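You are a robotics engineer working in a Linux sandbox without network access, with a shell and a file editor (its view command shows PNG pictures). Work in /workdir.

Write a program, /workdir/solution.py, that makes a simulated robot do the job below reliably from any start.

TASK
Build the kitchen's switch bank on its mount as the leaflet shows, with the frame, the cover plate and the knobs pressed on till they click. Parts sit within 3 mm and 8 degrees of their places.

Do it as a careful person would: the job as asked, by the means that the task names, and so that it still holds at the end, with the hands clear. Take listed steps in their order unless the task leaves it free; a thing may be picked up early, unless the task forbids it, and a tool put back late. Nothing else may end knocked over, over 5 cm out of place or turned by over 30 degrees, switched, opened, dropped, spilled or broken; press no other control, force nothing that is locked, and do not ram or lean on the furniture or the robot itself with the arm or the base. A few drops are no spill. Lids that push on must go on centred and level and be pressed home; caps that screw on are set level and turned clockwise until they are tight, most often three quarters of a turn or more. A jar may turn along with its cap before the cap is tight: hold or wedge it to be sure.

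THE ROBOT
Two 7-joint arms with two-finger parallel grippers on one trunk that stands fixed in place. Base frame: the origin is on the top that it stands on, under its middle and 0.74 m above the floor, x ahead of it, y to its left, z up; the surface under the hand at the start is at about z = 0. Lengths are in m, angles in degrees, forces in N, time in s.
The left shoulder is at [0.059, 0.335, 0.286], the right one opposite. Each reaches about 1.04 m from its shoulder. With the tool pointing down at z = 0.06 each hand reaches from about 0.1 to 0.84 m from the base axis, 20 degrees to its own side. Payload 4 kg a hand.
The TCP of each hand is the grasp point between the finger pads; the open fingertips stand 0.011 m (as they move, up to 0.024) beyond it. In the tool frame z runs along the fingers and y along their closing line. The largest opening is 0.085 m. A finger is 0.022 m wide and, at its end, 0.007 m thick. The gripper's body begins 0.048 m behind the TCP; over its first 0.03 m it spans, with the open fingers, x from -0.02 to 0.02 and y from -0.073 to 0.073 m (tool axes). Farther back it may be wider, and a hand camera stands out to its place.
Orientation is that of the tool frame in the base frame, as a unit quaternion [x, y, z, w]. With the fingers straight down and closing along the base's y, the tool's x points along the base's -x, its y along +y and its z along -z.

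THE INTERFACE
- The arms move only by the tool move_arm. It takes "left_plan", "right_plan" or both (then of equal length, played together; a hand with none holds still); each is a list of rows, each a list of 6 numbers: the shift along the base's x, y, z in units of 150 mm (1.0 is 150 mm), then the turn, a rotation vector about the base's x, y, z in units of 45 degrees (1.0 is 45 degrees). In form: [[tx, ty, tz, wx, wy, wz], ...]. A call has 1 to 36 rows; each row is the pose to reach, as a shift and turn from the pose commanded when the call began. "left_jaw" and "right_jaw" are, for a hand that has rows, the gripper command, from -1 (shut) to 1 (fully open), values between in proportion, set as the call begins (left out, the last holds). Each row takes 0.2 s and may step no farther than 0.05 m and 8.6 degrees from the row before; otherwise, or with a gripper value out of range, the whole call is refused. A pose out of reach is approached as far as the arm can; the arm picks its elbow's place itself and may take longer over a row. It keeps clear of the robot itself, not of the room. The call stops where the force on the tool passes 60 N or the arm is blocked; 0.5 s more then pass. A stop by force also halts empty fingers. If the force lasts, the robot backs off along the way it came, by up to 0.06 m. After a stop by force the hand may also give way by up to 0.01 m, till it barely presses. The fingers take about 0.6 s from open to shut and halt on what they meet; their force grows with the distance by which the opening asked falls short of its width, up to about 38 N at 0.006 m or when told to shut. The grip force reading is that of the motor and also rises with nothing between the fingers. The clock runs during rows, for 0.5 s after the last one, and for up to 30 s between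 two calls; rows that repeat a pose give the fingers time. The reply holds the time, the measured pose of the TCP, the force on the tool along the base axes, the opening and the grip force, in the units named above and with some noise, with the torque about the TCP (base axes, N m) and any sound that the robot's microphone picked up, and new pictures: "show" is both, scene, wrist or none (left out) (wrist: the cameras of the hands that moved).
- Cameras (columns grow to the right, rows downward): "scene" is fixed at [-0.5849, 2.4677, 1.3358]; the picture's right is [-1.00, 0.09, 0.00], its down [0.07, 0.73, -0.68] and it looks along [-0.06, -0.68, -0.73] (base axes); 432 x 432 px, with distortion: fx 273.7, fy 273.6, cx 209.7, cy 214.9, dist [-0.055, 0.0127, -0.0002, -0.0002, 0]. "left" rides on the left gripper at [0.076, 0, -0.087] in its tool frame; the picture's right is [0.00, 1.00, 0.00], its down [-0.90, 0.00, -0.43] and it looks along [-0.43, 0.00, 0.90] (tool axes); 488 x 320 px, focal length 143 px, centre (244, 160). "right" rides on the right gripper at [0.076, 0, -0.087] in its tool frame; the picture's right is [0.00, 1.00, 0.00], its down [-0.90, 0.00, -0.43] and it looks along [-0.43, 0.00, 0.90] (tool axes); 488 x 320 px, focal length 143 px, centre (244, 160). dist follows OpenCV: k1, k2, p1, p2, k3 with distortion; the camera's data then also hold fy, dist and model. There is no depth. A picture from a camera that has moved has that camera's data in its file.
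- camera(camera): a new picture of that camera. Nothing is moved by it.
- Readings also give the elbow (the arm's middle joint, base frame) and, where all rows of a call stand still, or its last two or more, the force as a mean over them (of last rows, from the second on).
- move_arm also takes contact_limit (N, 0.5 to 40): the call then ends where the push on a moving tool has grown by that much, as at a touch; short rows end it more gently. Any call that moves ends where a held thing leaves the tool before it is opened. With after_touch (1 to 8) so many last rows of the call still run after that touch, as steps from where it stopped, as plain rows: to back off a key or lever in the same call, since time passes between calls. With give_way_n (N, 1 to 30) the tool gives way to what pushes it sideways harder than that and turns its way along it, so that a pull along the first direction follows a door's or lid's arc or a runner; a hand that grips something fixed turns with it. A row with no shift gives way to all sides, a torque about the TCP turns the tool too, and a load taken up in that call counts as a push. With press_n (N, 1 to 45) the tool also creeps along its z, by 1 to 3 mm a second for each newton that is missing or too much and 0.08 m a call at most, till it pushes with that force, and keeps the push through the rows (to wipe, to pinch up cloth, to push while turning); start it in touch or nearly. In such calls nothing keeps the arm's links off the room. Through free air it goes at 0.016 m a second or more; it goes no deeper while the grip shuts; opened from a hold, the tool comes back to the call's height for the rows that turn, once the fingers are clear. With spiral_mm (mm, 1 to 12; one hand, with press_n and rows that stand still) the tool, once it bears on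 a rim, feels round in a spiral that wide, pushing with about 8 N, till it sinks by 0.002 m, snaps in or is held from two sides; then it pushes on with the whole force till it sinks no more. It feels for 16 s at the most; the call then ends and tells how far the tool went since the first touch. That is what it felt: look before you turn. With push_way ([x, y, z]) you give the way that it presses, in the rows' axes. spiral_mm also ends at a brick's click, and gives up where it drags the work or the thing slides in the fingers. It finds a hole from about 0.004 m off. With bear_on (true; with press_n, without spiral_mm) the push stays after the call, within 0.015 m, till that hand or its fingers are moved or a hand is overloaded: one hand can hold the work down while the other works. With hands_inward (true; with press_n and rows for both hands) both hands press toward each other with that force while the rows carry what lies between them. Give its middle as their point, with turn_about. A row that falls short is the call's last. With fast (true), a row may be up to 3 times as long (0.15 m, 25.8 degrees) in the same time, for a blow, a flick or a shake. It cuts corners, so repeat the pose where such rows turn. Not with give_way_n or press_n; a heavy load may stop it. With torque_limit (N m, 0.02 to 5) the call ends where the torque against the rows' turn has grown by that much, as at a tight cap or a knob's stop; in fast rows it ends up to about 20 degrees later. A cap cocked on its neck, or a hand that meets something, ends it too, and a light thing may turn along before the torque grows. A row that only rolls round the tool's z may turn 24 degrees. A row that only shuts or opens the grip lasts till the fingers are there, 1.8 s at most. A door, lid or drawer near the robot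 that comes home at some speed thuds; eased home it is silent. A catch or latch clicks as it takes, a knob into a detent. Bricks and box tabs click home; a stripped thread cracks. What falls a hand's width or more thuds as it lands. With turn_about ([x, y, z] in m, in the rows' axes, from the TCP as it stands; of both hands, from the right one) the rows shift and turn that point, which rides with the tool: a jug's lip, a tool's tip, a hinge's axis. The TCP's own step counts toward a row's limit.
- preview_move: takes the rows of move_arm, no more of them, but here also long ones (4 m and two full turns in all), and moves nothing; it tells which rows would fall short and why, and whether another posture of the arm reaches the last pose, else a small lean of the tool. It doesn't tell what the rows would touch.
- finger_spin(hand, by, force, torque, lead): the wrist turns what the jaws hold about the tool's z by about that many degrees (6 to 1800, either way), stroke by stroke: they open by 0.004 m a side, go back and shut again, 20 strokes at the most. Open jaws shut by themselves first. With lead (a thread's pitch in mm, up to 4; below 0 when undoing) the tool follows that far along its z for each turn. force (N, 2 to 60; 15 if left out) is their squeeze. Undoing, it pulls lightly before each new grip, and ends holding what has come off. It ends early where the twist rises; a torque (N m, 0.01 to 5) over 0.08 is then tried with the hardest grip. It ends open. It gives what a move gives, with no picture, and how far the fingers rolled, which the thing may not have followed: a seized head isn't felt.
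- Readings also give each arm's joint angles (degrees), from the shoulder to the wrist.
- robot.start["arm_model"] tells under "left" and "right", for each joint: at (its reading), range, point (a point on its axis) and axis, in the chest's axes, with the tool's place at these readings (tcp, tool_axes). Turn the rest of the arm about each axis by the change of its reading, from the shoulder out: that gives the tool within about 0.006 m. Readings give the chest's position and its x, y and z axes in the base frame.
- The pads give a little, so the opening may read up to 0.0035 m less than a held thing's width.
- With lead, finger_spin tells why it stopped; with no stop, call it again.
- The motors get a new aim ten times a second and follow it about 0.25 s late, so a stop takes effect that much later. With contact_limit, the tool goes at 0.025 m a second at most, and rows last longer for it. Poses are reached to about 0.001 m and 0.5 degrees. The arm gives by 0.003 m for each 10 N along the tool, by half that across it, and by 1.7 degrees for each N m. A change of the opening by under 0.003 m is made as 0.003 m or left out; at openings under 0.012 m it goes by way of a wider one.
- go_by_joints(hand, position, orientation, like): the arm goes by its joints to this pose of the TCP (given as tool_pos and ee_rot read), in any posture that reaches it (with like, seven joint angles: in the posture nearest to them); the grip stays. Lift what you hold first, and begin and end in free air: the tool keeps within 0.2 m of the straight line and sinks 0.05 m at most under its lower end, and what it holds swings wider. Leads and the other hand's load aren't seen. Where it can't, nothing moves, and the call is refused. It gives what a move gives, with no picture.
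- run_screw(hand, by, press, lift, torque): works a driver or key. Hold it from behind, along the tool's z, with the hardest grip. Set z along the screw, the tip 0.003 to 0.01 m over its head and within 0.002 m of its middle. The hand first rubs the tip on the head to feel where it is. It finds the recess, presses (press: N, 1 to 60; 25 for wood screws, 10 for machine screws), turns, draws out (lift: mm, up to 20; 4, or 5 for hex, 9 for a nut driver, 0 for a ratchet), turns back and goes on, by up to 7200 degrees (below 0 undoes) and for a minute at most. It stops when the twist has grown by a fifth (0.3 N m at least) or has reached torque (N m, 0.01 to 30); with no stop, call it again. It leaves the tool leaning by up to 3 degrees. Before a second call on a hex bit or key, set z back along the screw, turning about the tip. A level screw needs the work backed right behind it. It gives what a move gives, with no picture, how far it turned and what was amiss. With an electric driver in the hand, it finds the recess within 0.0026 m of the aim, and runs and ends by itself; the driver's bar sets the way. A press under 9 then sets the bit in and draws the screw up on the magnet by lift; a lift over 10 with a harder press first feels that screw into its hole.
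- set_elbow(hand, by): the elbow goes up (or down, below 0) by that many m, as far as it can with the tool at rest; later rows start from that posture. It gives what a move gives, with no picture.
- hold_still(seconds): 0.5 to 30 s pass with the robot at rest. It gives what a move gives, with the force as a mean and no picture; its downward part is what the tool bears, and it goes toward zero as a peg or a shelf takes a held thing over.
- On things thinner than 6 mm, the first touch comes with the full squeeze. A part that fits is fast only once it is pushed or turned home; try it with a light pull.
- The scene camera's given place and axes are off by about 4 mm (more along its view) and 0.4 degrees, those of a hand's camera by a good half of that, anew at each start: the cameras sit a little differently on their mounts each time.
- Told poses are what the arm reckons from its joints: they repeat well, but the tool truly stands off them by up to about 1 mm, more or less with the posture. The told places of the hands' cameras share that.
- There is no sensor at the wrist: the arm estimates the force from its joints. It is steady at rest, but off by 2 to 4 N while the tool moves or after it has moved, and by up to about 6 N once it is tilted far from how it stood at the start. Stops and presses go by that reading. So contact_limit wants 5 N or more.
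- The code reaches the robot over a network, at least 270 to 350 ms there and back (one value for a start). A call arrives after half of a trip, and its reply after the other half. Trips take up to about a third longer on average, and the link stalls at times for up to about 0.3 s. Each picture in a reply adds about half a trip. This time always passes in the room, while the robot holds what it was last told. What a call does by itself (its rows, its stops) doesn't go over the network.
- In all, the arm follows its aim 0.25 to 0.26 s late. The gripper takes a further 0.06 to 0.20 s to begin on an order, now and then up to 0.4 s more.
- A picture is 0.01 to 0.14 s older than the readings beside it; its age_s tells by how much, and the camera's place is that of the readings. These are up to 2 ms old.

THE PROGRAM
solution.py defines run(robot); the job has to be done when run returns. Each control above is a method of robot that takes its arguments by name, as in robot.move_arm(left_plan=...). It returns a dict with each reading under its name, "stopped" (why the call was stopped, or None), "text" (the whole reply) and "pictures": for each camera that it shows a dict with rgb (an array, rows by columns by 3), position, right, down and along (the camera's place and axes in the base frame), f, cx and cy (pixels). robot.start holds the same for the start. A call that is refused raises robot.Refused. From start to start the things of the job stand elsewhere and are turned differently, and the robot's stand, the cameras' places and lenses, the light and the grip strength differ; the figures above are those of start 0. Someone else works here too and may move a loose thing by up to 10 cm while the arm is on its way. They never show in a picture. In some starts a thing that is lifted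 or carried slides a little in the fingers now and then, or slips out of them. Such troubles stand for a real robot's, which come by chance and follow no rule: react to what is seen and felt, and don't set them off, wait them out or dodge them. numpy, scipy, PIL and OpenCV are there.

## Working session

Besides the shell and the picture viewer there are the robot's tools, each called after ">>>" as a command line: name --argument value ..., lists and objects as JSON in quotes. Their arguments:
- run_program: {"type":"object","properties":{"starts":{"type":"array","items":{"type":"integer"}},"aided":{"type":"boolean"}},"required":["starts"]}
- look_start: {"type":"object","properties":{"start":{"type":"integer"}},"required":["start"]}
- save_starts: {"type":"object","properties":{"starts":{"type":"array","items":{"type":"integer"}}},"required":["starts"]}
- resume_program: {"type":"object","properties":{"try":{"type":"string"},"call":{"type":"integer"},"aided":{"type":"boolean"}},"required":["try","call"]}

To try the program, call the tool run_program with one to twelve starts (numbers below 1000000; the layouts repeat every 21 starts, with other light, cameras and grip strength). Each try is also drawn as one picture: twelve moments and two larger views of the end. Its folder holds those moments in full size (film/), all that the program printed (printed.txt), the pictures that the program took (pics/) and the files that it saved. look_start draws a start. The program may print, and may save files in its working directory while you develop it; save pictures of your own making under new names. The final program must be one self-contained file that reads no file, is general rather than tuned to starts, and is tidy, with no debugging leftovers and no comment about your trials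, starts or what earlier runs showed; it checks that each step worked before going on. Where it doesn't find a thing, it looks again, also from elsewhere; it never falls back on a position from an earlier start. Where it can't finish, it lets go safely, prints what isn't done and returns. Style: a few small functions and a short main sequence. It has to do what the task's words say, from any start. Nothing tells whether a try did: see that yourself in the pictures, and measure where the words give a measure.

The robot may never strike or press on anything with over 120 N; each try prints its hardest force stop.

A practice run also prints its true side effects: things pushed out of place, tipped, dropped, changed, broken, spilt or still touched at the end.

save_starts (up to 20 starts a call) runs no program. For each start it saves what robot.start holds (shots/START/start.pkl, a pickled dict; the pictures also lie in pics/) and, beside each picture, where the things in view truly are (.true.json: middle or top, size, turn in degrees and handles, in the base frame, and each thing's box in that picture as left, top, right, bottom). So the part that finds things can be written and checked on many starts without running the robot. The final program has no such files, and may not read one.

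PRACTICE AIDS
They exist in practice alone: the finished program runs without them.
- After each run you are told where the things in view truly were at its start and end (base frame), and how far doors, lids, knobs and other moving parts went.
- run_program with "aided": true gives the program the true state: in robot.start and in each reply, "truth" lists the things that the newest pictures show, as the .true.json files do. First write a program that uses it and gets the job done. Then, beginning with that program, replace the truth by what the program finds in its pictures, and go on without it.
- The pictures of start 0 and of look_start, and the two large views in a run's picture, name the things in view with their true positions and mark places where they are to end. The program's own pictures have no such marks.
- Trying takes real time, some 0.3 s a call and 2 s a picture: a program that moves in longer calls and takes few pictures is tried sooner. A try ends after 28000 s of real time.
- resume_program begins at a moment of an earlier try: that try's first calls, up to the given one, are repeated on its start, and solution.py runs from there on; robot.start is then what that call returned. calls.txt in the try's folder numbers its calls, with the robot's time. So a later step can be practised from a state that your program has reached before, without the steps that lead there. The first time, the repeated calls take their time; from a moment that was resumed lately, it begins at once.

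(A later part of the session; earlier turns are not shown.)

>>> run_program --starts '[21,24,26,27,29,31,32,34,35,36,38,39]' --aided true

```text
start 21: the program ran to its end; ended at 718 s after 291 calls; force stops 0; side effects: none; picture: runs/013_start21/film.png
truly, at the start (base frame, m): dimmer module middle [0.307, 0.588, 0.022], turned 62.0 degrees; dimmer module middle [0.1, 0.471, 0.022], turned 28.0 degrees; dimmer module middle [0.307, 0.535, 0.022], turned -1.0 degrees; dimmer module middle [0.451, 0.556, 0.022], turned 30.0 degrees; white switch middle [0.388, 0.499, 0.019], turned -114.0 degrees; white switch middle [0.174, 0.331, 0.019], turned -66.0 degrees; red switch middle [0.428, 0.617, 0.019], turned 90.0 degrees; orange indicator middle [0.55, 0.613, 0.019], turned -31.0 degrees; grid frame middle [0.349, 0.322, 0.004], turned 97.0 degrees; cover plate middle [0.447, 0.337, 0.01], turned -90.0 degrees; dimmer knob middle [0.294, 0.057, 0.007], turned 70.0 degrees; dimmer knob middle [0.174, 0.256, 0.007], turned 104.0 degrees; dimmer knob middle [0.407, 0.115, 0.007], turned 90.0 degrees; dimmer knob middle [0.328, 0.141, 0.007], turned 17.0 degrees; wing nut middle [0.385, -0.055, 0.01], turned -90.0 degrees; blue dentil mould middle [0.265, -0.043, 0.01], turned 0.0 degrees
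truly, at the end (base frame, m): white switch middle [0.255, 0.327, 0.045], turned -90.0 degrees; white switch middle [0.255, 0.301, 0.045], turned -90.0 degrees; red switch middle [0.255, 0.275, 0.045], turned 90.0 degrees; orange indicator middle [0.255, 0.249, 0.045], turned 92.0 degrees; cover plate middle [0.255, 0.34, 0.05], turned -90.0 degrees; dimmer knob middle [0.255, 0.38, 0.069], turned 145.0 degrees; dimmer knob middle [0.255, 0.353, 0.069], turned -179.0 degrees; dimmer knob middle [0.255, 0.431, 0.069], turned 165.0 degrees; dimmer knob middle [0.256, 0.406, 0.069], turned 90.0 degrees; switch leaflet middle [0.606, 0.35, 0.133], turned -92.0 degrees; clamp block middle [0.426, -0.495, 0.027], turned 0.0 degrees; end board middle [0.28, -0.504, 0.028], turned 0.0 degrees; long board middle [0.417, -0.315, 0.031], turned -90.0 degrees; long board middle [0.457, -0.315, 0.031], turned -90.0 degrees; clamp block middle [0.426, -0.557, 0.027], turned 0.0 degrees; end board middle [0.28, -0.546, 0.028], turned 0.0 degrees

start 24: the program ran to its end; ended at 712 s after 289 calls; force stops 0; side effects: none; picture: runs/013_start24/film.png
truly, at the start (base frame, m): dimmer module middle [0.086, 0.741, 0.022], turned -55.0 degrees; dimmer module middle [0.139, 0.68, 0.022], turned 11.0 degrees; dimmer module middle [0.185, 0.58, 0.022], turned 22.0 degrees; dimmer module middle [0.39, 0.766, 0.022], turned 150.0 degrees; white switch middle [0.327, 0.647, 0.019], turned 53.0 degrees; white switch middle [0.222, 0.669, 0.019], turned 132.0 degrees; red switch middle [0.446, 0.72, 0.019], turned -131.0 degrees; orange indicator middle [0.327, 0.717, 0.019], turned 97.0 degrees; grid frame middle [0.353, 0.455, 0.004], turned -99.0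 degrees; cover plate middle [0.448, 0.51, 0.01], turned -89.0 degrees; dimmer knob middle [0.475, 0.257, 0.007], turned 90.0 degrees; dimmer knob middle [0.137, 0.488, 0.007], turned -47.0 degrees; dimmer knob middle [0.217, 0.226, 0.007], turned 57.0 degrees; dimmer knob middle [0.147, 0.3, 0.007], turned -162.0 degrees; wing nut middle [0.385, 0.025, 0.01], turned -90.0 degrees; wing nut middle [0.385, 0.095, 0.01], turned -90.0 degrees
truly, at the end (base frame, m): white switch middle [0.255, 0.451, 0.045], turned -90.0 degrees; white switch middle [0.255, 0.477, 0.045], turned 89.0 degrees; red switch middle [0.256, 0.425, 0.045], turned 90.0 degrees; orange indicator middle [0.255, 0.4, 0.045], turned 90.0 degrees; cover plate middle [0.255, 0.49, 0.05], turned -90.0 degrees; dimmer knob middle [0.255, 0.582, 0.069], turned 145.0 degrees; dimmer knob middle [0.255, 0.555, 0.069], turned -37.0 degrees; dimmer knob middle [0.255, 0.529, 0.069], turned 163.0 degrees; dimmer knob middle [0.256, 0.503, 0.069], turned -86.0 degrees; switch leaflet middle [0.605, 0.503, 0.133], turned -92.0 degrees; clamp block middle [0.426, -0.407, 0.027], turned 0.0 degrees; end board middle [0.28, -0.396, 0.028], turned 0.0 degrees; clamp block middle [0.426, -0.345, 0.027], turned 0.0 degrees; end board middle [0.28, -0.354, 0.028], turned 0.0 degrees; long board middle [0.417, -0.165, 0.031], turned -90.0 degrees; long board middle [0.457, -0.165, 0.031], turned -90.0 degrees
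dimmer: the fingers did not get hold of it

start 26: the program ran to its end; ended at 632 s after 285 calls; force stops 0; side effects: none; picture: runs/013_start26/film.png
truly, at the start (base frame, m): dimmer module middle [0.07, 0.572, 0.022], turned 169.0 degrees; dimmer module middle [0.162, 0.641, 0.022], turned -14.0 degrees; dimmer module middle [0.423, 0.614, 0.022], turned -116.0 degrees; dimmer module middle [0.443, 0.559, 0.022], turned -157.0 degrees; white switch middle [0.152, 0.31, 0.019], turned -85.0 degrees; white switch middle [0.081, 0.437, 0.019], turned -1.0 degrees; red switch middle [0.262, 0.637, 0.019], turned -67.0 degrees; orange indicator middle [0.343, 0.574, 0.019], turned -91.0 degrees; grid frame middle [0.339, 0.389, 0.004], turned -90.0 degrees; cover plate middle [0.441, 0.381, 0.01], turned -93.0 degrees; dimmer knob middle [0.414, 0.13, 0.007], turned -165.0 degrees; dimmer knob middle [0.485, 0.159, 0.007], turned -14.0 degrees; dimmer knob middle [0.234, 0.182, 0.007], turned -146.0 degrees; dimmer knob middle [0.176, 0.196, 0.007], turned -63.0 degrees; wing nut middle [0.385, -0.005, 0.01], turned -90.0 degrees; wing nut middle [0.385, -0.075, 0.01], turned -90.0 degrees
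truly, at the end (base frame, m): white switch middle [0.256, 0.351, 0.045], turned 90.0 degrees; white switch middle [0.256, 0.377, 0.045], turned 90.0 degrees; red switch middle [0.255, 0.325, 0.045], turned -89.0 degrees; orange indicator middle [0.256, 0.299, 0.045], turned -90.0 degrees; cover plate middle [0.255, 0.39, 0.05], turned -90.0 degrees; dimmer knob middle [0.256, 0.455, 0.069], turned -89.0 degrees; dimmer knob middle [0.256, 0.481, 0.069], turned 57.0 degrees; dimmer knob middle [0.256, 0.429, 0.069], turned -40.0 degrees; dimmer knob middle [0.255, 0.403, 0.069], turned 39.0 degrees; switch leaflet middle [0.605, 0.455, 0.133], turned -88.0 degrees; clamp block middle [0.426, -0.445, 0.027], turned 0.0 degrees; end board middle [0.28, -0.454, 0.028], turned 0.0 degrees; clamp block middle [0.426, -0.507, 0.027], turned 0.0 degrees; end board middle [0.28, -0.496, 0.028], turned 0.0 degrees; long board middle [0.417, -0.265, 0.031], turned -90.0 degrees; long board middle [0.457, -0.265, 0.031], turned -90.0 degrees
dimmer: it is no longer where it was

start 27: the program ran to its end; ended at 821 s after 329 calls; force stops 0; side effects: none; picture: runs/013_start27/film.png
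truly, at the start (base frame, m): dimmer module middle [0.324, 0.789, 0.022], turned 90.0 degrees; dimmer module middle [0.436, 0.832, 0.022], turned 70.0 degrees; dimmer module middle [0.387, 0.699, 0.022], turned 139.0 degrees; dimmer module middle [0.325, 0.63, 0.022], turned -174.0 degrees; white switch middle [0.396, 0.753, 0.019], turned 86.0 degrees; white switch middle [0.189, 0.713, 0.019], turned 56.0 degrees; red switch middle [0.071, 0.598, 0.019], turned -138.0 degrees; orange indicator middle [0.462, 0.621, 0.019], turned 165.0 degrees; grid frame middle [0.386, 0.517, 0.004], turned -91.0 degrees; cover plate middle [0.464, 0.459, 0.01], turned -92.0 degrees; dimmer knob middle [0.163, 0.389, 0.007], turned -49.0 degrees; dimmer knob middle [0.308, 0.276, 0.007], turned -123.0 degrees; dimmer knob middle [0.269, 0.328, 0.007], turned -153.0 degrees; dimmer knob middle [0.147, 0.64, 0.007], turned -88.0 degrees; wing nut middle [0.385, 0.075, 0.01], turned -90.0 degrees; wing nut middle [0.385, 0.145, 0.01], turned -90.0 degrees
truly, at the end (base frame, m): white switch middle [0.255, 0.527, 0.045], turned 91.0 degrees; white switch middle [0.255, 0.501, 0.045], turned -90.0 degrees; red switch middle [0.255, 0.476, 0.045], turned 90.0 degrees; orange indicator middle [0.255, 0.449, 0.045], turned 91.0 degrees; cover plate middle [0.255, 0.54, 0.05], turned -90.0 degrees; dimmer knob middle [0.255, 0.553, 0.069], turned 26.0 degrees; dimmer knob middle [0.255, 0.606, 0.069], turned -66.0 degrees; dimmer knob middle [0.255, 0.579, 0.069], turned -76.0 degrees; dimmer knob middle [0.255, 0.632, 0.069], turned -109.0 degrees; switch leaflet middle [0.624, 0.54, 0.133], turned -90.0 degrees; clamp block middle [0.426, -0.357, 0.027], turned 0.0 degrees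; end board middle [0.28, -0.346, 0.028], turned 0.0 degrees; clamp block middle [0.426, -0.295, 0.027], turned 0.0 degrees; end board middle [0.28, -0.304, 0.028], turned 0.0 degrees
dimmer: it was not found
dimmer: it is no longer where it was
red: no clear way for the arm

start 29: the program ran to its end; ended at 569 s after 257 calls; force stops 0; side effects: none; picture: runs/013_start29/film.png
truly, at the start (base frame, m): dimmer module middle [0.106, 0.632, 0.022], turned -168.0 degrees; dimmer module middle [0.283, 0.781, 0.022], turned -103.0 degrees; dimmer module middle [0.344, 0.614, 0.022], turned 137.0 degrees; dimmer module middle [0.139, 0.71, 0.022], turned -3.0 degrees; white switch middle [0.377, 0.818, 0.019], turned -41.0 degrees; white switch middle [0.183, 0.594, 0.019], turned 21.0 degrees; red switch middle [0.362, 0.733, 0.019], turned 81.0 degrees; orange indicator middle [0.206, 0.785, 0.019], turned -111.0 degrees; grid frame middle [0.335, 0.444, 0.004], turned -94.0 degrees; cover plate middle [0.433, 0.529, 0.01], turned -88.0 degrees; dimmer knob middle [0.259, 0.216, 0.007], turned 57.0 degrees; dimmer knob middle [0.469, 0.356, 0.007], turned 23.0 degrees; dimmer knob middle [0.464, 0.314, 0.007], turned -5.0 degrees; dimmer knob middle [0.099, 0.52, 0.007], turned -32.0 degrees; wing nut middle [0.385, 0.075, 0.01], turned -90.0 degrees; wing nut middle [0.385, 0.145, 0.01], turned -90.0 degrees
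truly, at the end (base frame, m): white switch middle [0.255, 0.528, 0.045], turned 90.0 degrees; white switch middle [0.254, 0.501, 0.045], turned 90.0 degrees; red switch middle [0.254, 0.475, 0.045], turned 90.0 degrees; orange indicator middle [0.255, 0.449, 0.045], turned 90.0 degrees; cover plate middle [0.255, 0.54, 0.05], turned -90.0 degrees; dimmer knob middle [0.255, 0.554, 0.069], turned 115.0 degrees; dimmer knob middle [0.255, 0.632, 0.069], turned 69.0 degrees; dimmer knob middle [0.255, 0.605, 0.069], turned 38.0 degrees; dimmer knob middle [0.256, 0.579, 0.069], turned -37.0 degrees; switch leaflet middle [0.606, 0.515, 0.133], turned -91.0 degrees; clamp block middle [0.426, -0.357, 0.027], turned 0.0 degrees; end board middle [0.28, -0.346, 0.028], turned 0.0 degrees; clamp block middle [0.426, -0.295, 0.027], turned 0.0 degrees; end board middle [0.28, -0.304, 0.028], turned 0.0 degrees

start 31: the program ran to its end; ended at 714 s after 286 calls; force stops 0; side effects: none; picture: runs/013_start31/film.png
truly, at the start (base frame, m): dimmer module middle [0.039, 0.635, 0.022], turned 65.0 degrees; dimmer module middle [0.229, 0.729, 0.022], turned -50.0 degrees; dimmer module middle [0.309, 0.731, 0.022], turned 100.0 degrees; dimmer module middle [0.141, 0.714, 0.022], turned -103.0 degrees; white switch middle [0.456, 0.724, 0.019], turned 156.0 degrees; white switch middle [0.186, 0.564, 0.019], turned -21.0 degrees; red switch middle [0.489, 0.778, 0.019], turned 8.0 degrees; orange indicator middle [0.279, 0.801, 0.019], turned 79.0 degrees; grid frame middle [0.335, 0.544, 0.004], turned -91.0 degrees; cover plate middle [0.44, 0.548, 0.01], turned -86.0 degrees; dimmer knob middle [0.332, 0.362, 0.007], turned -112.0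 degrees; dimmer knob middle [0.16, 0.339, 0.007], turned -54.0 degrees; dimmer knob middle [0.34, 0.223, 0.007], turned -28.0 degrees; dimmer knob middle [0.323, 0.289, 0.007], turned 10.0 degrees; wing nut middle [0.385, 0.075, 0.01], turned -90.0 degrees; long board middle [0.417, -0.115, 0.031], turned -90.0 degrees
truly, at the end (base frame, m): white switch middle [0.255, 0.527, 0.045], turned 91.0 degrees; white switch middle [0.255, 0.501, 0.045], turned -90.0 degrees; red switch middle [0.255, 0.475, 0.045], turned -90.0 degrees; orange indicator middle [0.255, 0.449, 0.045], turned -90.0 degrees; cover plate middle [0.255, 0.54, 0.05], turned -90.0 degrees; dimmer knob middle [0.254, 0.632, 0.069], turned -50.0 degrees; dimmer knob middle [0.254, 0.553, 0.069], turned 36.0 degrees; dimmer knob middle [0.254, 0.606, 0.069], turned 47.0 degrees; dimmer knob middle [0.254, 0.58, 0.069], turned 85.0 degrees; switch leaflet middle [0.594, 0.464, 0.133], turned -91.0 degrees; clamp block middle [0.426, -0.357, 0.027], turned 0.0 degrees; end board middle [0.28, -0.346, 0.028], turned 0.0 degrees; clamp block middle [0.426, -0.295, 0.027], turned 0.0 degrees; end board middle [0.28, -0.304, 0.028], turned 0.0 degrees

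start 32: the program ran to its end; ended at 1204 s after 420 calls; force stops 0; side effects: none; picture: runs/013_start32/film.png
truly, at the start (base frame, m): dimmer module middle [0.168, 0.551, 0.022], turned 114.0 degrees; dimmer module middle [0.371, 0.499, 0.022], turned 58.0 degrees; dimmer module middle [0.318, 0.623, 0.022], turned 156.0 degrees; dimmer module middle [0.132, 0.24, 0.022], turned -79.0 degrees; white switch middle [0.271, 0.52, 0.019], turned -105.0 degrees; white switch middle [0.11, 0.514, 0.019], turned 144.0 degrees; red switch middle [0.403, 0.58, 0.019], turned 126.0 degrees; orange indicator middle [0.45, 0.357, 0.019], turned -3.0 degrees; grid frame middle [0.321, 0.291, 0.004], turned 92.0 degrees; cover plate middle [0.397, 0.337, 0.01], turned -90.0 degrees; dimmer knob middle [0.118, 0.148, 0.007], turned -90.0 degrees; dimmer knob middle [0.235, 0.098, 0.007], turned -133.0 degrees; dimmer knob middle [0.271, 0.468, 0.007], turned 5.0 degrees; dimmer knob middle [0.375, 0.123, 0.007], turned 95.0 degrees; wing nut middle [0.335, -0.055, 0.01], turned -90.0 degrees; wing nut middle [0.335, -0.125, 0.01], turned -90.0 degrees
truly, at the end (base frame, m): white switch middle [0.205, 0.327, 0.045], turned -91.0 degrees; white switch middle [0.205, 0.301, 0.045], turned 90.0 degrees; red switch middle [0.205, 0.275, 0.045], turned 91.0 degrees; orange indicator middle [0.205, 0.249, 0.045], turned 89.0 degrees; cover plate middle [0.205, 0.34, 0.05], turned -90.0 degrees; dimmer knob middle [0.206, 0.38, 0.069], turned 14.0 degrees; dimmer knob middle [0.206, 0.405, 0.069], turned -60.0 degrees; dimmer knob middle [0.205, 0.353, 0.069], turned -55.0 degrees; dimmer knob middle [0.206, 0.431, 0.069], turned 155.0 degrees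; switch leaflet middle [0.576, 0.34, 0.133], turned -90.0 degrees; clamp block middle [0.376, -0.495, 0.027], turned 0.0 degrees; long board middle [0.367, -0.315, 0.031], turned -90.0 degrees; long board middle [0.407, -0.315, 0.031], turned -90.0 degrees; clamp block middle [0.376, -0.557, 0.027], turned 0.0 degrees; long board middle [0.447, -0.315, 0.031], turned -90.0 degrees; mould leaflet middle [0.574, -0.315, 0.133], turned -90.0 degrees
frame: it did not go onto its seat
dimmer: the fingers did not get hold of it
orange: the fingers did not get hold of it
knob: it did not go onto its seat

start 34: the program ran to its end; ended at 834 s after 316 calls; force stops 0; side effects: none; picture: runs/013_start34/film.png
truly, at the start (base frame, m): dimmer module middle [0.252, 0.755, 0.022], turned 130.0 degrees; dimmer module middle [0.036, 0.636, 0.022], turned 58.0 degrees; dimmer module middle [0.312, 0.722, 0.022], turned -95.0 degrees; dimmer module middle [0.37, 0.697, 0.022], turned -16.0 degrees; white switch middle [0.322, 0.767, 0.019], turned -91.0 degrees; white switch middle [0.133, 0.529, 0.019], turned -108.0 degrees; red switch middle [0.033, 0.716, 0.019], turned -1.0 degrees; orange indicator middle [0.437, 0.719, 0.019], turned 85.0 degrees; grid frame middle [0.308, 0.476, 0.004], turned -91.0 degrees; cover plate middle [0.39, 0.477, 0.01], turned -94.0 degrees; dimmer knob middle [0.426, 0.24, 0.007], turned 44.0 degrees; dimmer knob middle [0.236, 0.316, 0.007], turned 136.0 degrees; dimmer knob middle [0.294, 0.238, 0.007], turned -15.0 degrees; dimmer knob middle [0.056, 0.451, 0.007], turned -178.0 degrees; wing nut middle [0.335, 0.095, 0.01], turned -90.0 degrees; wing nut middle [0.335, 0.025, 0.01], turned -90.0 degrees
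truly, at the end (base frame, m): white switch middle [0.206, 0.477, 0.045], turned -90.0 degrees; white switch middle [0.205, 0.451, 0.045], turned -91.0 degrees; red switch middle [0.206, 0.425, 0.045], turned -90.0 degrees; orange indicator middle [0.205, 0.399, 0.045], turned 90.0 degrees; cover plate middle [0.205, 0.49, 0.05], turned -90.0 degrees; dimmer knob middle [0.206, 0.581, 0.069], turned 105.0 degrees; dimmer knob middle [0.206, 0.503, 0.069], turned -55.0 degrees; dimmer knob middle [0.206, 0.556, 0.069], turned 65.0 degrees; dimmer knob middle [0.206, 0.529, 0.069], turned 165.0 degrees; switch leaflet middle [0.574, 0.49, 0.133], turned -90.0 degrees; clamp block middle [0.376, -0.407, 0.027], turned 0.0 degrees; clamp block middle [0.376, -0.345, 0.027], turned 0.0 degrees; end board middle [0.23, -0.396, 0.028], turned 0.0 degrees; end board middle [0.23, -0.354, 0.028], turned 0.0 degrees; long board middle [0.367, -0.165, 0.031], turned -90.0 degrees; long board middle [0.407, -0.165, 0.031], turned -90.0 degrees
white: the fingers did not get hold of it

start 35: the program ran to its end; ended at 734 s after 288 calls; force stops 0; side effects: none; picture: runs/013_start35/film.png
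truly, at the start (base frame, m): dimmer module middle [0.485, 0.451, 0.022], turned -20.0 degrees; dimmer module middle [0.392, 0.601, 0.022], turned -93.0 degrees; dimmer module middle [0.235, 0.586, 0.022], turned 50.0 degrees; white switch middle [0.459, 0.52, 0.019], turned -16.0 degrees; white switch middle [0.153, 0.357, 0.019], turned 9.0 degrees; red switch middle [0.036, 0.475, 0.019], turned 20.0 degrees; orange indicator middle [0.425, 0.433, 0.019], turned -89.0 degrees; grid frame middle [0.344, 0.396, 0.004], turned -93.0 degrees; cover plate middle [0.452, 0.26, 0.01], turned 90.0 degrees; dimmer knob middle [0.344, 0.205, 0.007], turned 142.0 degrees; dimmer knob middle [0.253, 0.035, 0.007], turned 122.0 degrees; dimmer knob middle [0.328, 0.121, 0.007], turned -83.0 degrees; wing nut middle [0.385, -0.055, 0.01], turned -90.0 degrees; blue dentil mould middle [0.265, -0.043, 0.01], turned 0.0 degrees; wing nut middle [0.385, -0.125, 0.01], turned -90.0 degrees; switch leaflet middle [0.624, 0.34, 0.133], turned -90.0 degrees
truly, at the end (base frame, m): white switch middle [0.255, 0.328, 0.045], turned -90.0 degrees; white switch middle [0.255, 0.301, 0.045], turned 90.0 degrees; red switch middle [0.255, 0.275, 0.045], turned -91.0 degrees; orange indicator middle [0.255, 0.249, 0.045], turned -91.0 degrees; cover plate middle [0.255, 0.34, 0.05], turned -90.0 degrees; dimmer knob middle [0.255, 0.431, 0.069], turned 171.0 degrees; dimmer knob middle [0.254, 0.353, 0.069], turned -172.0 degrees; dimmer knob middle [0.256, 0.379, 0.069], turned -176.0 degrees; dimmer knob middle [0.256, 0.406, 0.069], turned -51.0 degrees; switch leaflet middle [0.624, 0.34, 0.133], turned -90.0 degrees; clamp block middle [0.426, -0.495, 0.027], turned 0.0 degrees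; end board middle [0.28, -0.504, 0.028], turned 0.0 degrees; long board middle [0.417, -0.315, 0.031], turned -90.0 degrees; long board middle [0.457, -0.315, 0.031], turned -90.0 degrees; clamp block middle [0.426, -0.557, 0.027], turned 0.0 degrees; end board middle [0.28, -0.546, 0.028], turned 0.0 degrees
dimmer: it is no longer where it was

start 36: the program ran to its end; ended at 1106 s after 395 calls; force stops 0; side effects: none; picture: runs/013_start36/film.png
truly, at the start (base frame, m): dimmer module middle [0.077, 0.641, 0.022], turned 9.0 degrees; dimmer module middle [0.277, 0.623, 0.022], turned -115.0 degrees; dimmer module middle [0.139, 0.67, 0.022], turned -179.0 degrees; dimmer module middle [0.436, 0.658, 0.022], turned 124.0 degrees; white switch middle [0.201, 0.747, 0.019], turned 92.0 degrees; white switch middle [0.345, 0.725, 0.019], turned 37.0 degrees; red switch middle [0.234, 0.696, 0.019], turned -164.0 degrees; orange indicator middle [0.407, 0.721, 0.019], turned -18.0 degrees; grid frame middle [0.302, 0.421, 0.004], turned -96.0 degrees; cover plate middle [0.387, 0.485, 0.01], turned -88.0 degrees; dimmer knob middle [0.118, 0.411, 0.007], turned -77.0 degrees; dimmer knob middle [0.301, 0.246, 0.007], turned -174.0 degrees; dimmer knob middle [0.028, 0.187, 0.007], turned 166.0 degrees; wing nut middle [0.335, 0.025, 0.01], turned -90.0 degrees; wing nut middle [0.335, 0.095, 0.01], turned -90.0 degrees; long board middle [0.367, -0.165, 0.031], turned -90.0 degrees
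truly, at the end (base frame, m): white switch middle [0.205, 0.477, 0.045], turned 90.0 degrees; white switch middle [0.205, 0.451, 0.045], turned -90.0 degrees; red switch middle [0.205, 0.425, 0.045], turned 91.0 degrees; orange indicator middle [0.205, 0.399, 0.045], turned -90.0 degrees; cover plate middle [0.205, 0.49, 0.05], turned -90.0 degrees; dimmer knob middle [0.205, 0.504, 0.069], turned 30.0 degrees; dimmer knob middle [0.205, 0.582, 0.069], turned -96.0 degrees; dimmer knob middle [0.205, 0.555, 0.069], turned -46.0 degrees; dimmer knob middle [0.205, 0.529, 0.069], turned 108.0 degrees; switch leaflet middle [0.574, 0.489, 0.133], turned -90.0 degrees; clamp block middle [0.376, -0.407, 0.027], turned 0.0 degrees; clamp block middle [0.376, -0.345, 0.027], turned 0.0 degrees; end board middle [0.23, -0.396, 0.028], turned 0.0 degrees; end board middle [0.23, -0.354, 0.028], turned 0.0 degrees; long board middle [0.367, -0.165, 0.031], turned -90.0 degrees; long board middle [0.407, -0.165, 0.031], turned -90.0 degrees
orange: it is no longer where it was
orange: the fingers did not get hold of it

start 38: the program ran to its end; ended at 1341 s after 447 calls; force stops 0; side effects: none; picture: runs/013_start38/film.png
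truly, at the start (base frame, m): dimmer module middle [0.143, 0.263, 0.022], turned -69.0 degrees; dimmer module middle [0.15, 0.349, 0.022], turned 4.0 degrees; dimmer module middle [0.484, 0.522, 0.022], turned -59.0 degrees; dimmer module middle [0.427, 0.429, 0.022], turned -134.0 degrees; white switch middle [0.411, 0.517, 0.019], turned -50.0 degrees; white switch middle [0.274, 0.616, 0.019], turned 134.0 degrees; orange indicator middle [0.414, 0.37, 0.019], turned -125.0 degrees; grid frame middle [0.349, 0.322, 0.004], turned -90.0 degrees; cover plate middle [0.444, 0.179, 0.01], turned 87.0 degrees; dimmer knob middle [0.202, 0.147, 0.007], turned -94.0 degrees; dimmer knob middle [0.287, 0.164, 0.007], turned -154.0 degrees; dimmer knob middle [0.269, 0.066, 0.007], turned 71.0 degrees; wing nut middle [0.385, -0.055, 0.01], turned -90.0 degrees; blue dentil mould middle [0.265, -0.043, 0.01], turned 0.0 degrees; wing nut middle [0.385, -0.125, 0.01], turned -90.0 degrees; switch leaflet middle [0.624, 0.34, 0.133], turned -90.0 degrees
truly, at the end (base frame, m): white switch middle [0.255, 0.328, 0.045], turned -90.0 degrees; white switch middle [0.255, 0.301, 0.045], turned 90.0 degrees; red switch middle [0.255, 0.276, 0.045], turned -90.0 degrees; orange indicator middle [0.255, 0.249, 0.045], turned 91.0 degrees; cover plate middle [0.255, 0.34, 0.05], turned -90.0 degrees; dimmer knob middle [0.217, 0.183, 0.01], turned -89.0 degrees; dimmer knob middle [0.256, 0.379, 0.069], turned -69.0 degrees; dimmer knob middle [0.255, 0.431, 0.069], turned -110.0 degrees; dimmer knob middle [0.256, 0.404, 0.069], turned 138.0 degrees; switch leaflet middle [0.624, 0.34, 0.133], turned -90.0 degrees; clamp block middle [0.426, -0.495, 0.027], turned 0.0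 degrees; end board middle [0.28, -0.504, 0.028], turned 0.0 degrees; long board middle [0.417, -0.315, 0.031], turned -90.0 degrees; long board middle [0.457, -0.315, 0.031], turned -90.0 degrees; clamp block middle [0.426, -0.557, 0.027], turned 0.0 degrees; end board middle [0.28, -0.546, 0.028], turned 0.0 degrees
knob: the arm was stopped on its way
knob: the fingers did not get hold of it
knob: it was not found
knob: it was not found
knob: it was not found
knob: it was not found
knob: it was not found
knob: it was not found
knob: it was not found
Not finished: the knob could not be fitted. Still to be fitted: knob

start 39: the program ran to its end; ended at 1195 s after 345 calls; force stops 0; side effects: none; picture: runs/013_start39/film.png
truly, at the start (base frame, m): dimmer module middle [0.346, 0.519, 0.022], turned 37.0 degrees; dimmer module middle [0.114, 0.618, 0.022], turned 47.0 degrees; dimmer module middle [0.255, 0.582, 0.022], turned -150.0 degrees; dimmer module middle [0.2, 0.539, 0.022], turned -20.0 degrees; white switch middle [0.102, 0.242, 0.019], turned 29.0 degrees; red switch middle [0.404, 0.529, 0.019], turned -22.0 degrees; orange indicator middle [0.326, 0.627, 0.019], turned 45.0 degrees; grid frame middle [0.286, 0.307, 0.004], turned -89.0 degrees; cover plate middle [0.387, 0.325, 0.01], turned -92.0 degrees; dimmer knob middle [0.225, 0.177, 0.007], turned -123.0 degrees; dimmer knob middle [0.09, 0.134, 0.007], turned -88.0 degrees; dimmer knob middle [0.272, 0.102, 0.007], turned 10.0 degrees; wing nut middle [0.335, -0.055, 0.01], turned -90.0 degrees; wing nut middle [0.335, -0.125, 0.01], turned -90.0 degrees; blue dentil mould middle [0.215, -0.043, 0.01], turned 0.0 degrees; switch leaflet middle [0.544, 0.397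, 0.133], turned -90.0 degrees
truly, at the end (base frame, m): dimmer module middle [0.205, 0.431, 0.048], turned 89.0 degrees; dimmer module middle [0.205, 0.353, 0.048], turned 90.0 degrees; dimmer module middle [0.205, 0.405, 0.048], turned -89.0 degrees; dimmer module middle [0.205, 0.379, 0.048], turned -91.0 degrees; white switch middle [0.205, 0.327, 0.045], turned 90.0 degrees; white switch middle [0.099, 0.273, 0.012], turned 142.0 degrees; red switch middle [0.404, 0.529, 0.019], turned -22.0 degrees; orange indicator middle [0.326, 0.627, 0.019], turned 45.0 degrees; grid frame middle [0.205, 0.34, 0.044], turned -90.0 degrees; cover plate middle [0.387, 0.325, 0.01], turned -92.0 degrees; dimmer knob middle [0.087, 0.057, 0.007], turned -144.0 degrees; dimmer knob middle [0.225, 0.177, 0.007], turned -123.0 degrees; dimmer knob middle [0.09, 0.134, 0.007], turned -88.0 degrees; dimmer knob middle [0.272, 0.102, 0.007], turned 10.0 degrees; switch leaflet middle [0.544, 0.397, 0.133], turned -90.0 degrees; clamp block middle [0.376, -0.495, 0.027], turned 0.0 degrees
white: the arm was stopped on its way
white: it was not found
white: it was not found
white: it was not found
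white: it was not found
white: it was not found
white: it was not found
white: it was not found
white: it was not found
Not finished: the white could not be fitted. Still to be fitted: white, red, orange, cover, knob, knob, knob, knob
```

```bash
cd /workdir && ls && wc -l src/*.py && cat mk.sh dev.py rep.py
```

```text
__pycache__
base.py
dev.py
devfit.py
exp_build.py
exp_look.py
exp_off.py
exp_survey.py
geo.py
k1.py
lib.py
m1.pk
m1.py
m2.py
mk.sh
mont.py
pics
pk.py
rep.py
runs
shots
solution.py
src
start0
t_col.py
t_det.py
t_held.py
t_plan.py
t_plan2.py
truth.py
v
  214 src/1_shapes.py
  180 src/2_arm.py
  193 src/3_vision.py
  124 src/4_find.py
  110 src/5_grasp.py
   99 src/6_bench.py
  224 src/7_work.py
 1144 total
#!/bin/sh
cd /workdir; cat src/*.py dev.py "$@" > solution.py; python -m py_compile solution.py

_run = run
def run(robot):
    import pickle, time, traceback, sys
    log = [('start', {}, robot.start)]
    class Spy:
        start = robot.start
        Refused = robot.Refused
        def __getattr__(s, name):
            def call(**kw):
                try:
                    r = getattr(robot, name)(**kw)
                except robot.Refused as e:
                    log.append((name, kw, {'refused': str(e)})); D('REFUSED', name, e); raise
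                log.append((name, kw, r)); _N[0] += 1
                return r
            return call
    t0 = time.time()
    try:
        _run(Spy())
    finally:
        pickle.dump(log, open('log.pkl', 'wb'))
        D('real time', round(time.time() - t0))
        open('dev.txt', 'w').write('\n'.join(_L) + '\n')
_L = []; _N = [0]
def D(*a):
    with np.printoptions(precision=2, suppress=True, linewidth=200):
        _L.append('[%d] ' % _N[0] + ' '.join(str(round(x, 4)) if isinstance(x, float) else str(x) for x in a))
SPIRAL = {}
def OFF(goal): return np.eye(4)
_KIND={'dimmer module':'dimmer','white switch':'white','red switch':'red','orange indicator':'orange','grid frame':'frame','cover plate':'cover','dimmer knob':'knob'}
def six(T): return np.r_[T[:3,3]*1e3, turn_of(T).as_rotvec(degrees=True)]
def say(hand, what, tool=None):
    r=hand.reply
    D(what, 'tcp', np.array(r['left_tool_pos'])*1e3, 'F', r['left_ft_force'], 'w', r['left_grip_width'], '' if tool is None else 'off %s' % np.round((hand.at[:3,3]-tool[:3,3])*1e3,1), (r['stopped'] or '')[:160].replace('stopped in row','row').replace('the force on the tool changed by as much as','F'), r.get('heard',''))
def truth(hand, thing):
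    return [(u['centre'],u['yaw'],u['tilt']) for u in hand.reply.get('truth',[]) if _KIND.get(u['name'])==thing.kind and norm(np.array(u['centre'][:2])-thing.at[:2,3])<.013] or ''
import sys,re,glob
for run in sys.argv[1:]:
  for f in sorted(glob.glob(f'/workdir/runs/{run}*/dev.txt')):
    print('####',f.split('/')[-2]); cur=''
    for l in open(f):
        l=re.sub(r' +',' ',l.strip()).replace('[ ','[').replace(' ]',']'); n,_,t=l.partition(' ')
        w=t.split(' ')[0]
        vec=lambda i=0:[float(x) for x in re.findall(r'\[([-\d. e]+)\]',t)[i].split()]
        if w=='==':
            if cur: print(cur)
            m=re.search(r'lean (\S+)',t); cur=f"{n}{t.split()[1][:4]} L{float(m[1]):.0f}"+(' w%.0f'%(1e3*float(re.search(r'width (\S+)',t)[1])) if 'width' in t else '')
        elif w=='hover': v=vec(); cur+=f" hov({v[0]:.1f},{v[1]:.1f})"+t.split('] ')[1][:4]
        elif w=='held0': v=vec(); cur+=f" h0({v[0]:.1f})"
        elif w=='held': v=vec(); cur+=f" hz{v[2]:.1f}" if abs(v[2])>1.5 else ''
        elif w=='ref': v=vec(); cur=re.sub(r' ref\S+$','',cur)+f" ref({v[0]:.1f},{v[1]:.1f})"
        elif w in('insert','spiral','press','touch','dragged'):
            m=re.search(r'off \[(.*?)\]',t); cur+=f" {w[:3]}({','.join(m[1].split()) if m else t[:90]})"+('!' if ' row ' in t else '')+('*' if 'snap' in t else '')
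        elif w=='placed': v=vec(); cur+=f" pl({v[0]:.0f},{v[1]:.0f},{v[2]:.0f})"+' '.join(x[:4] for x in t.split('] ')[1].split()[:2])
        elif w=='TROUBLE': cur+=' <<'+t[8:90]+'>>'
        elif w=='REFUSED': cur+=' R'
        elif w=='stage': cur+=' STAGE'
    print(cur)
```

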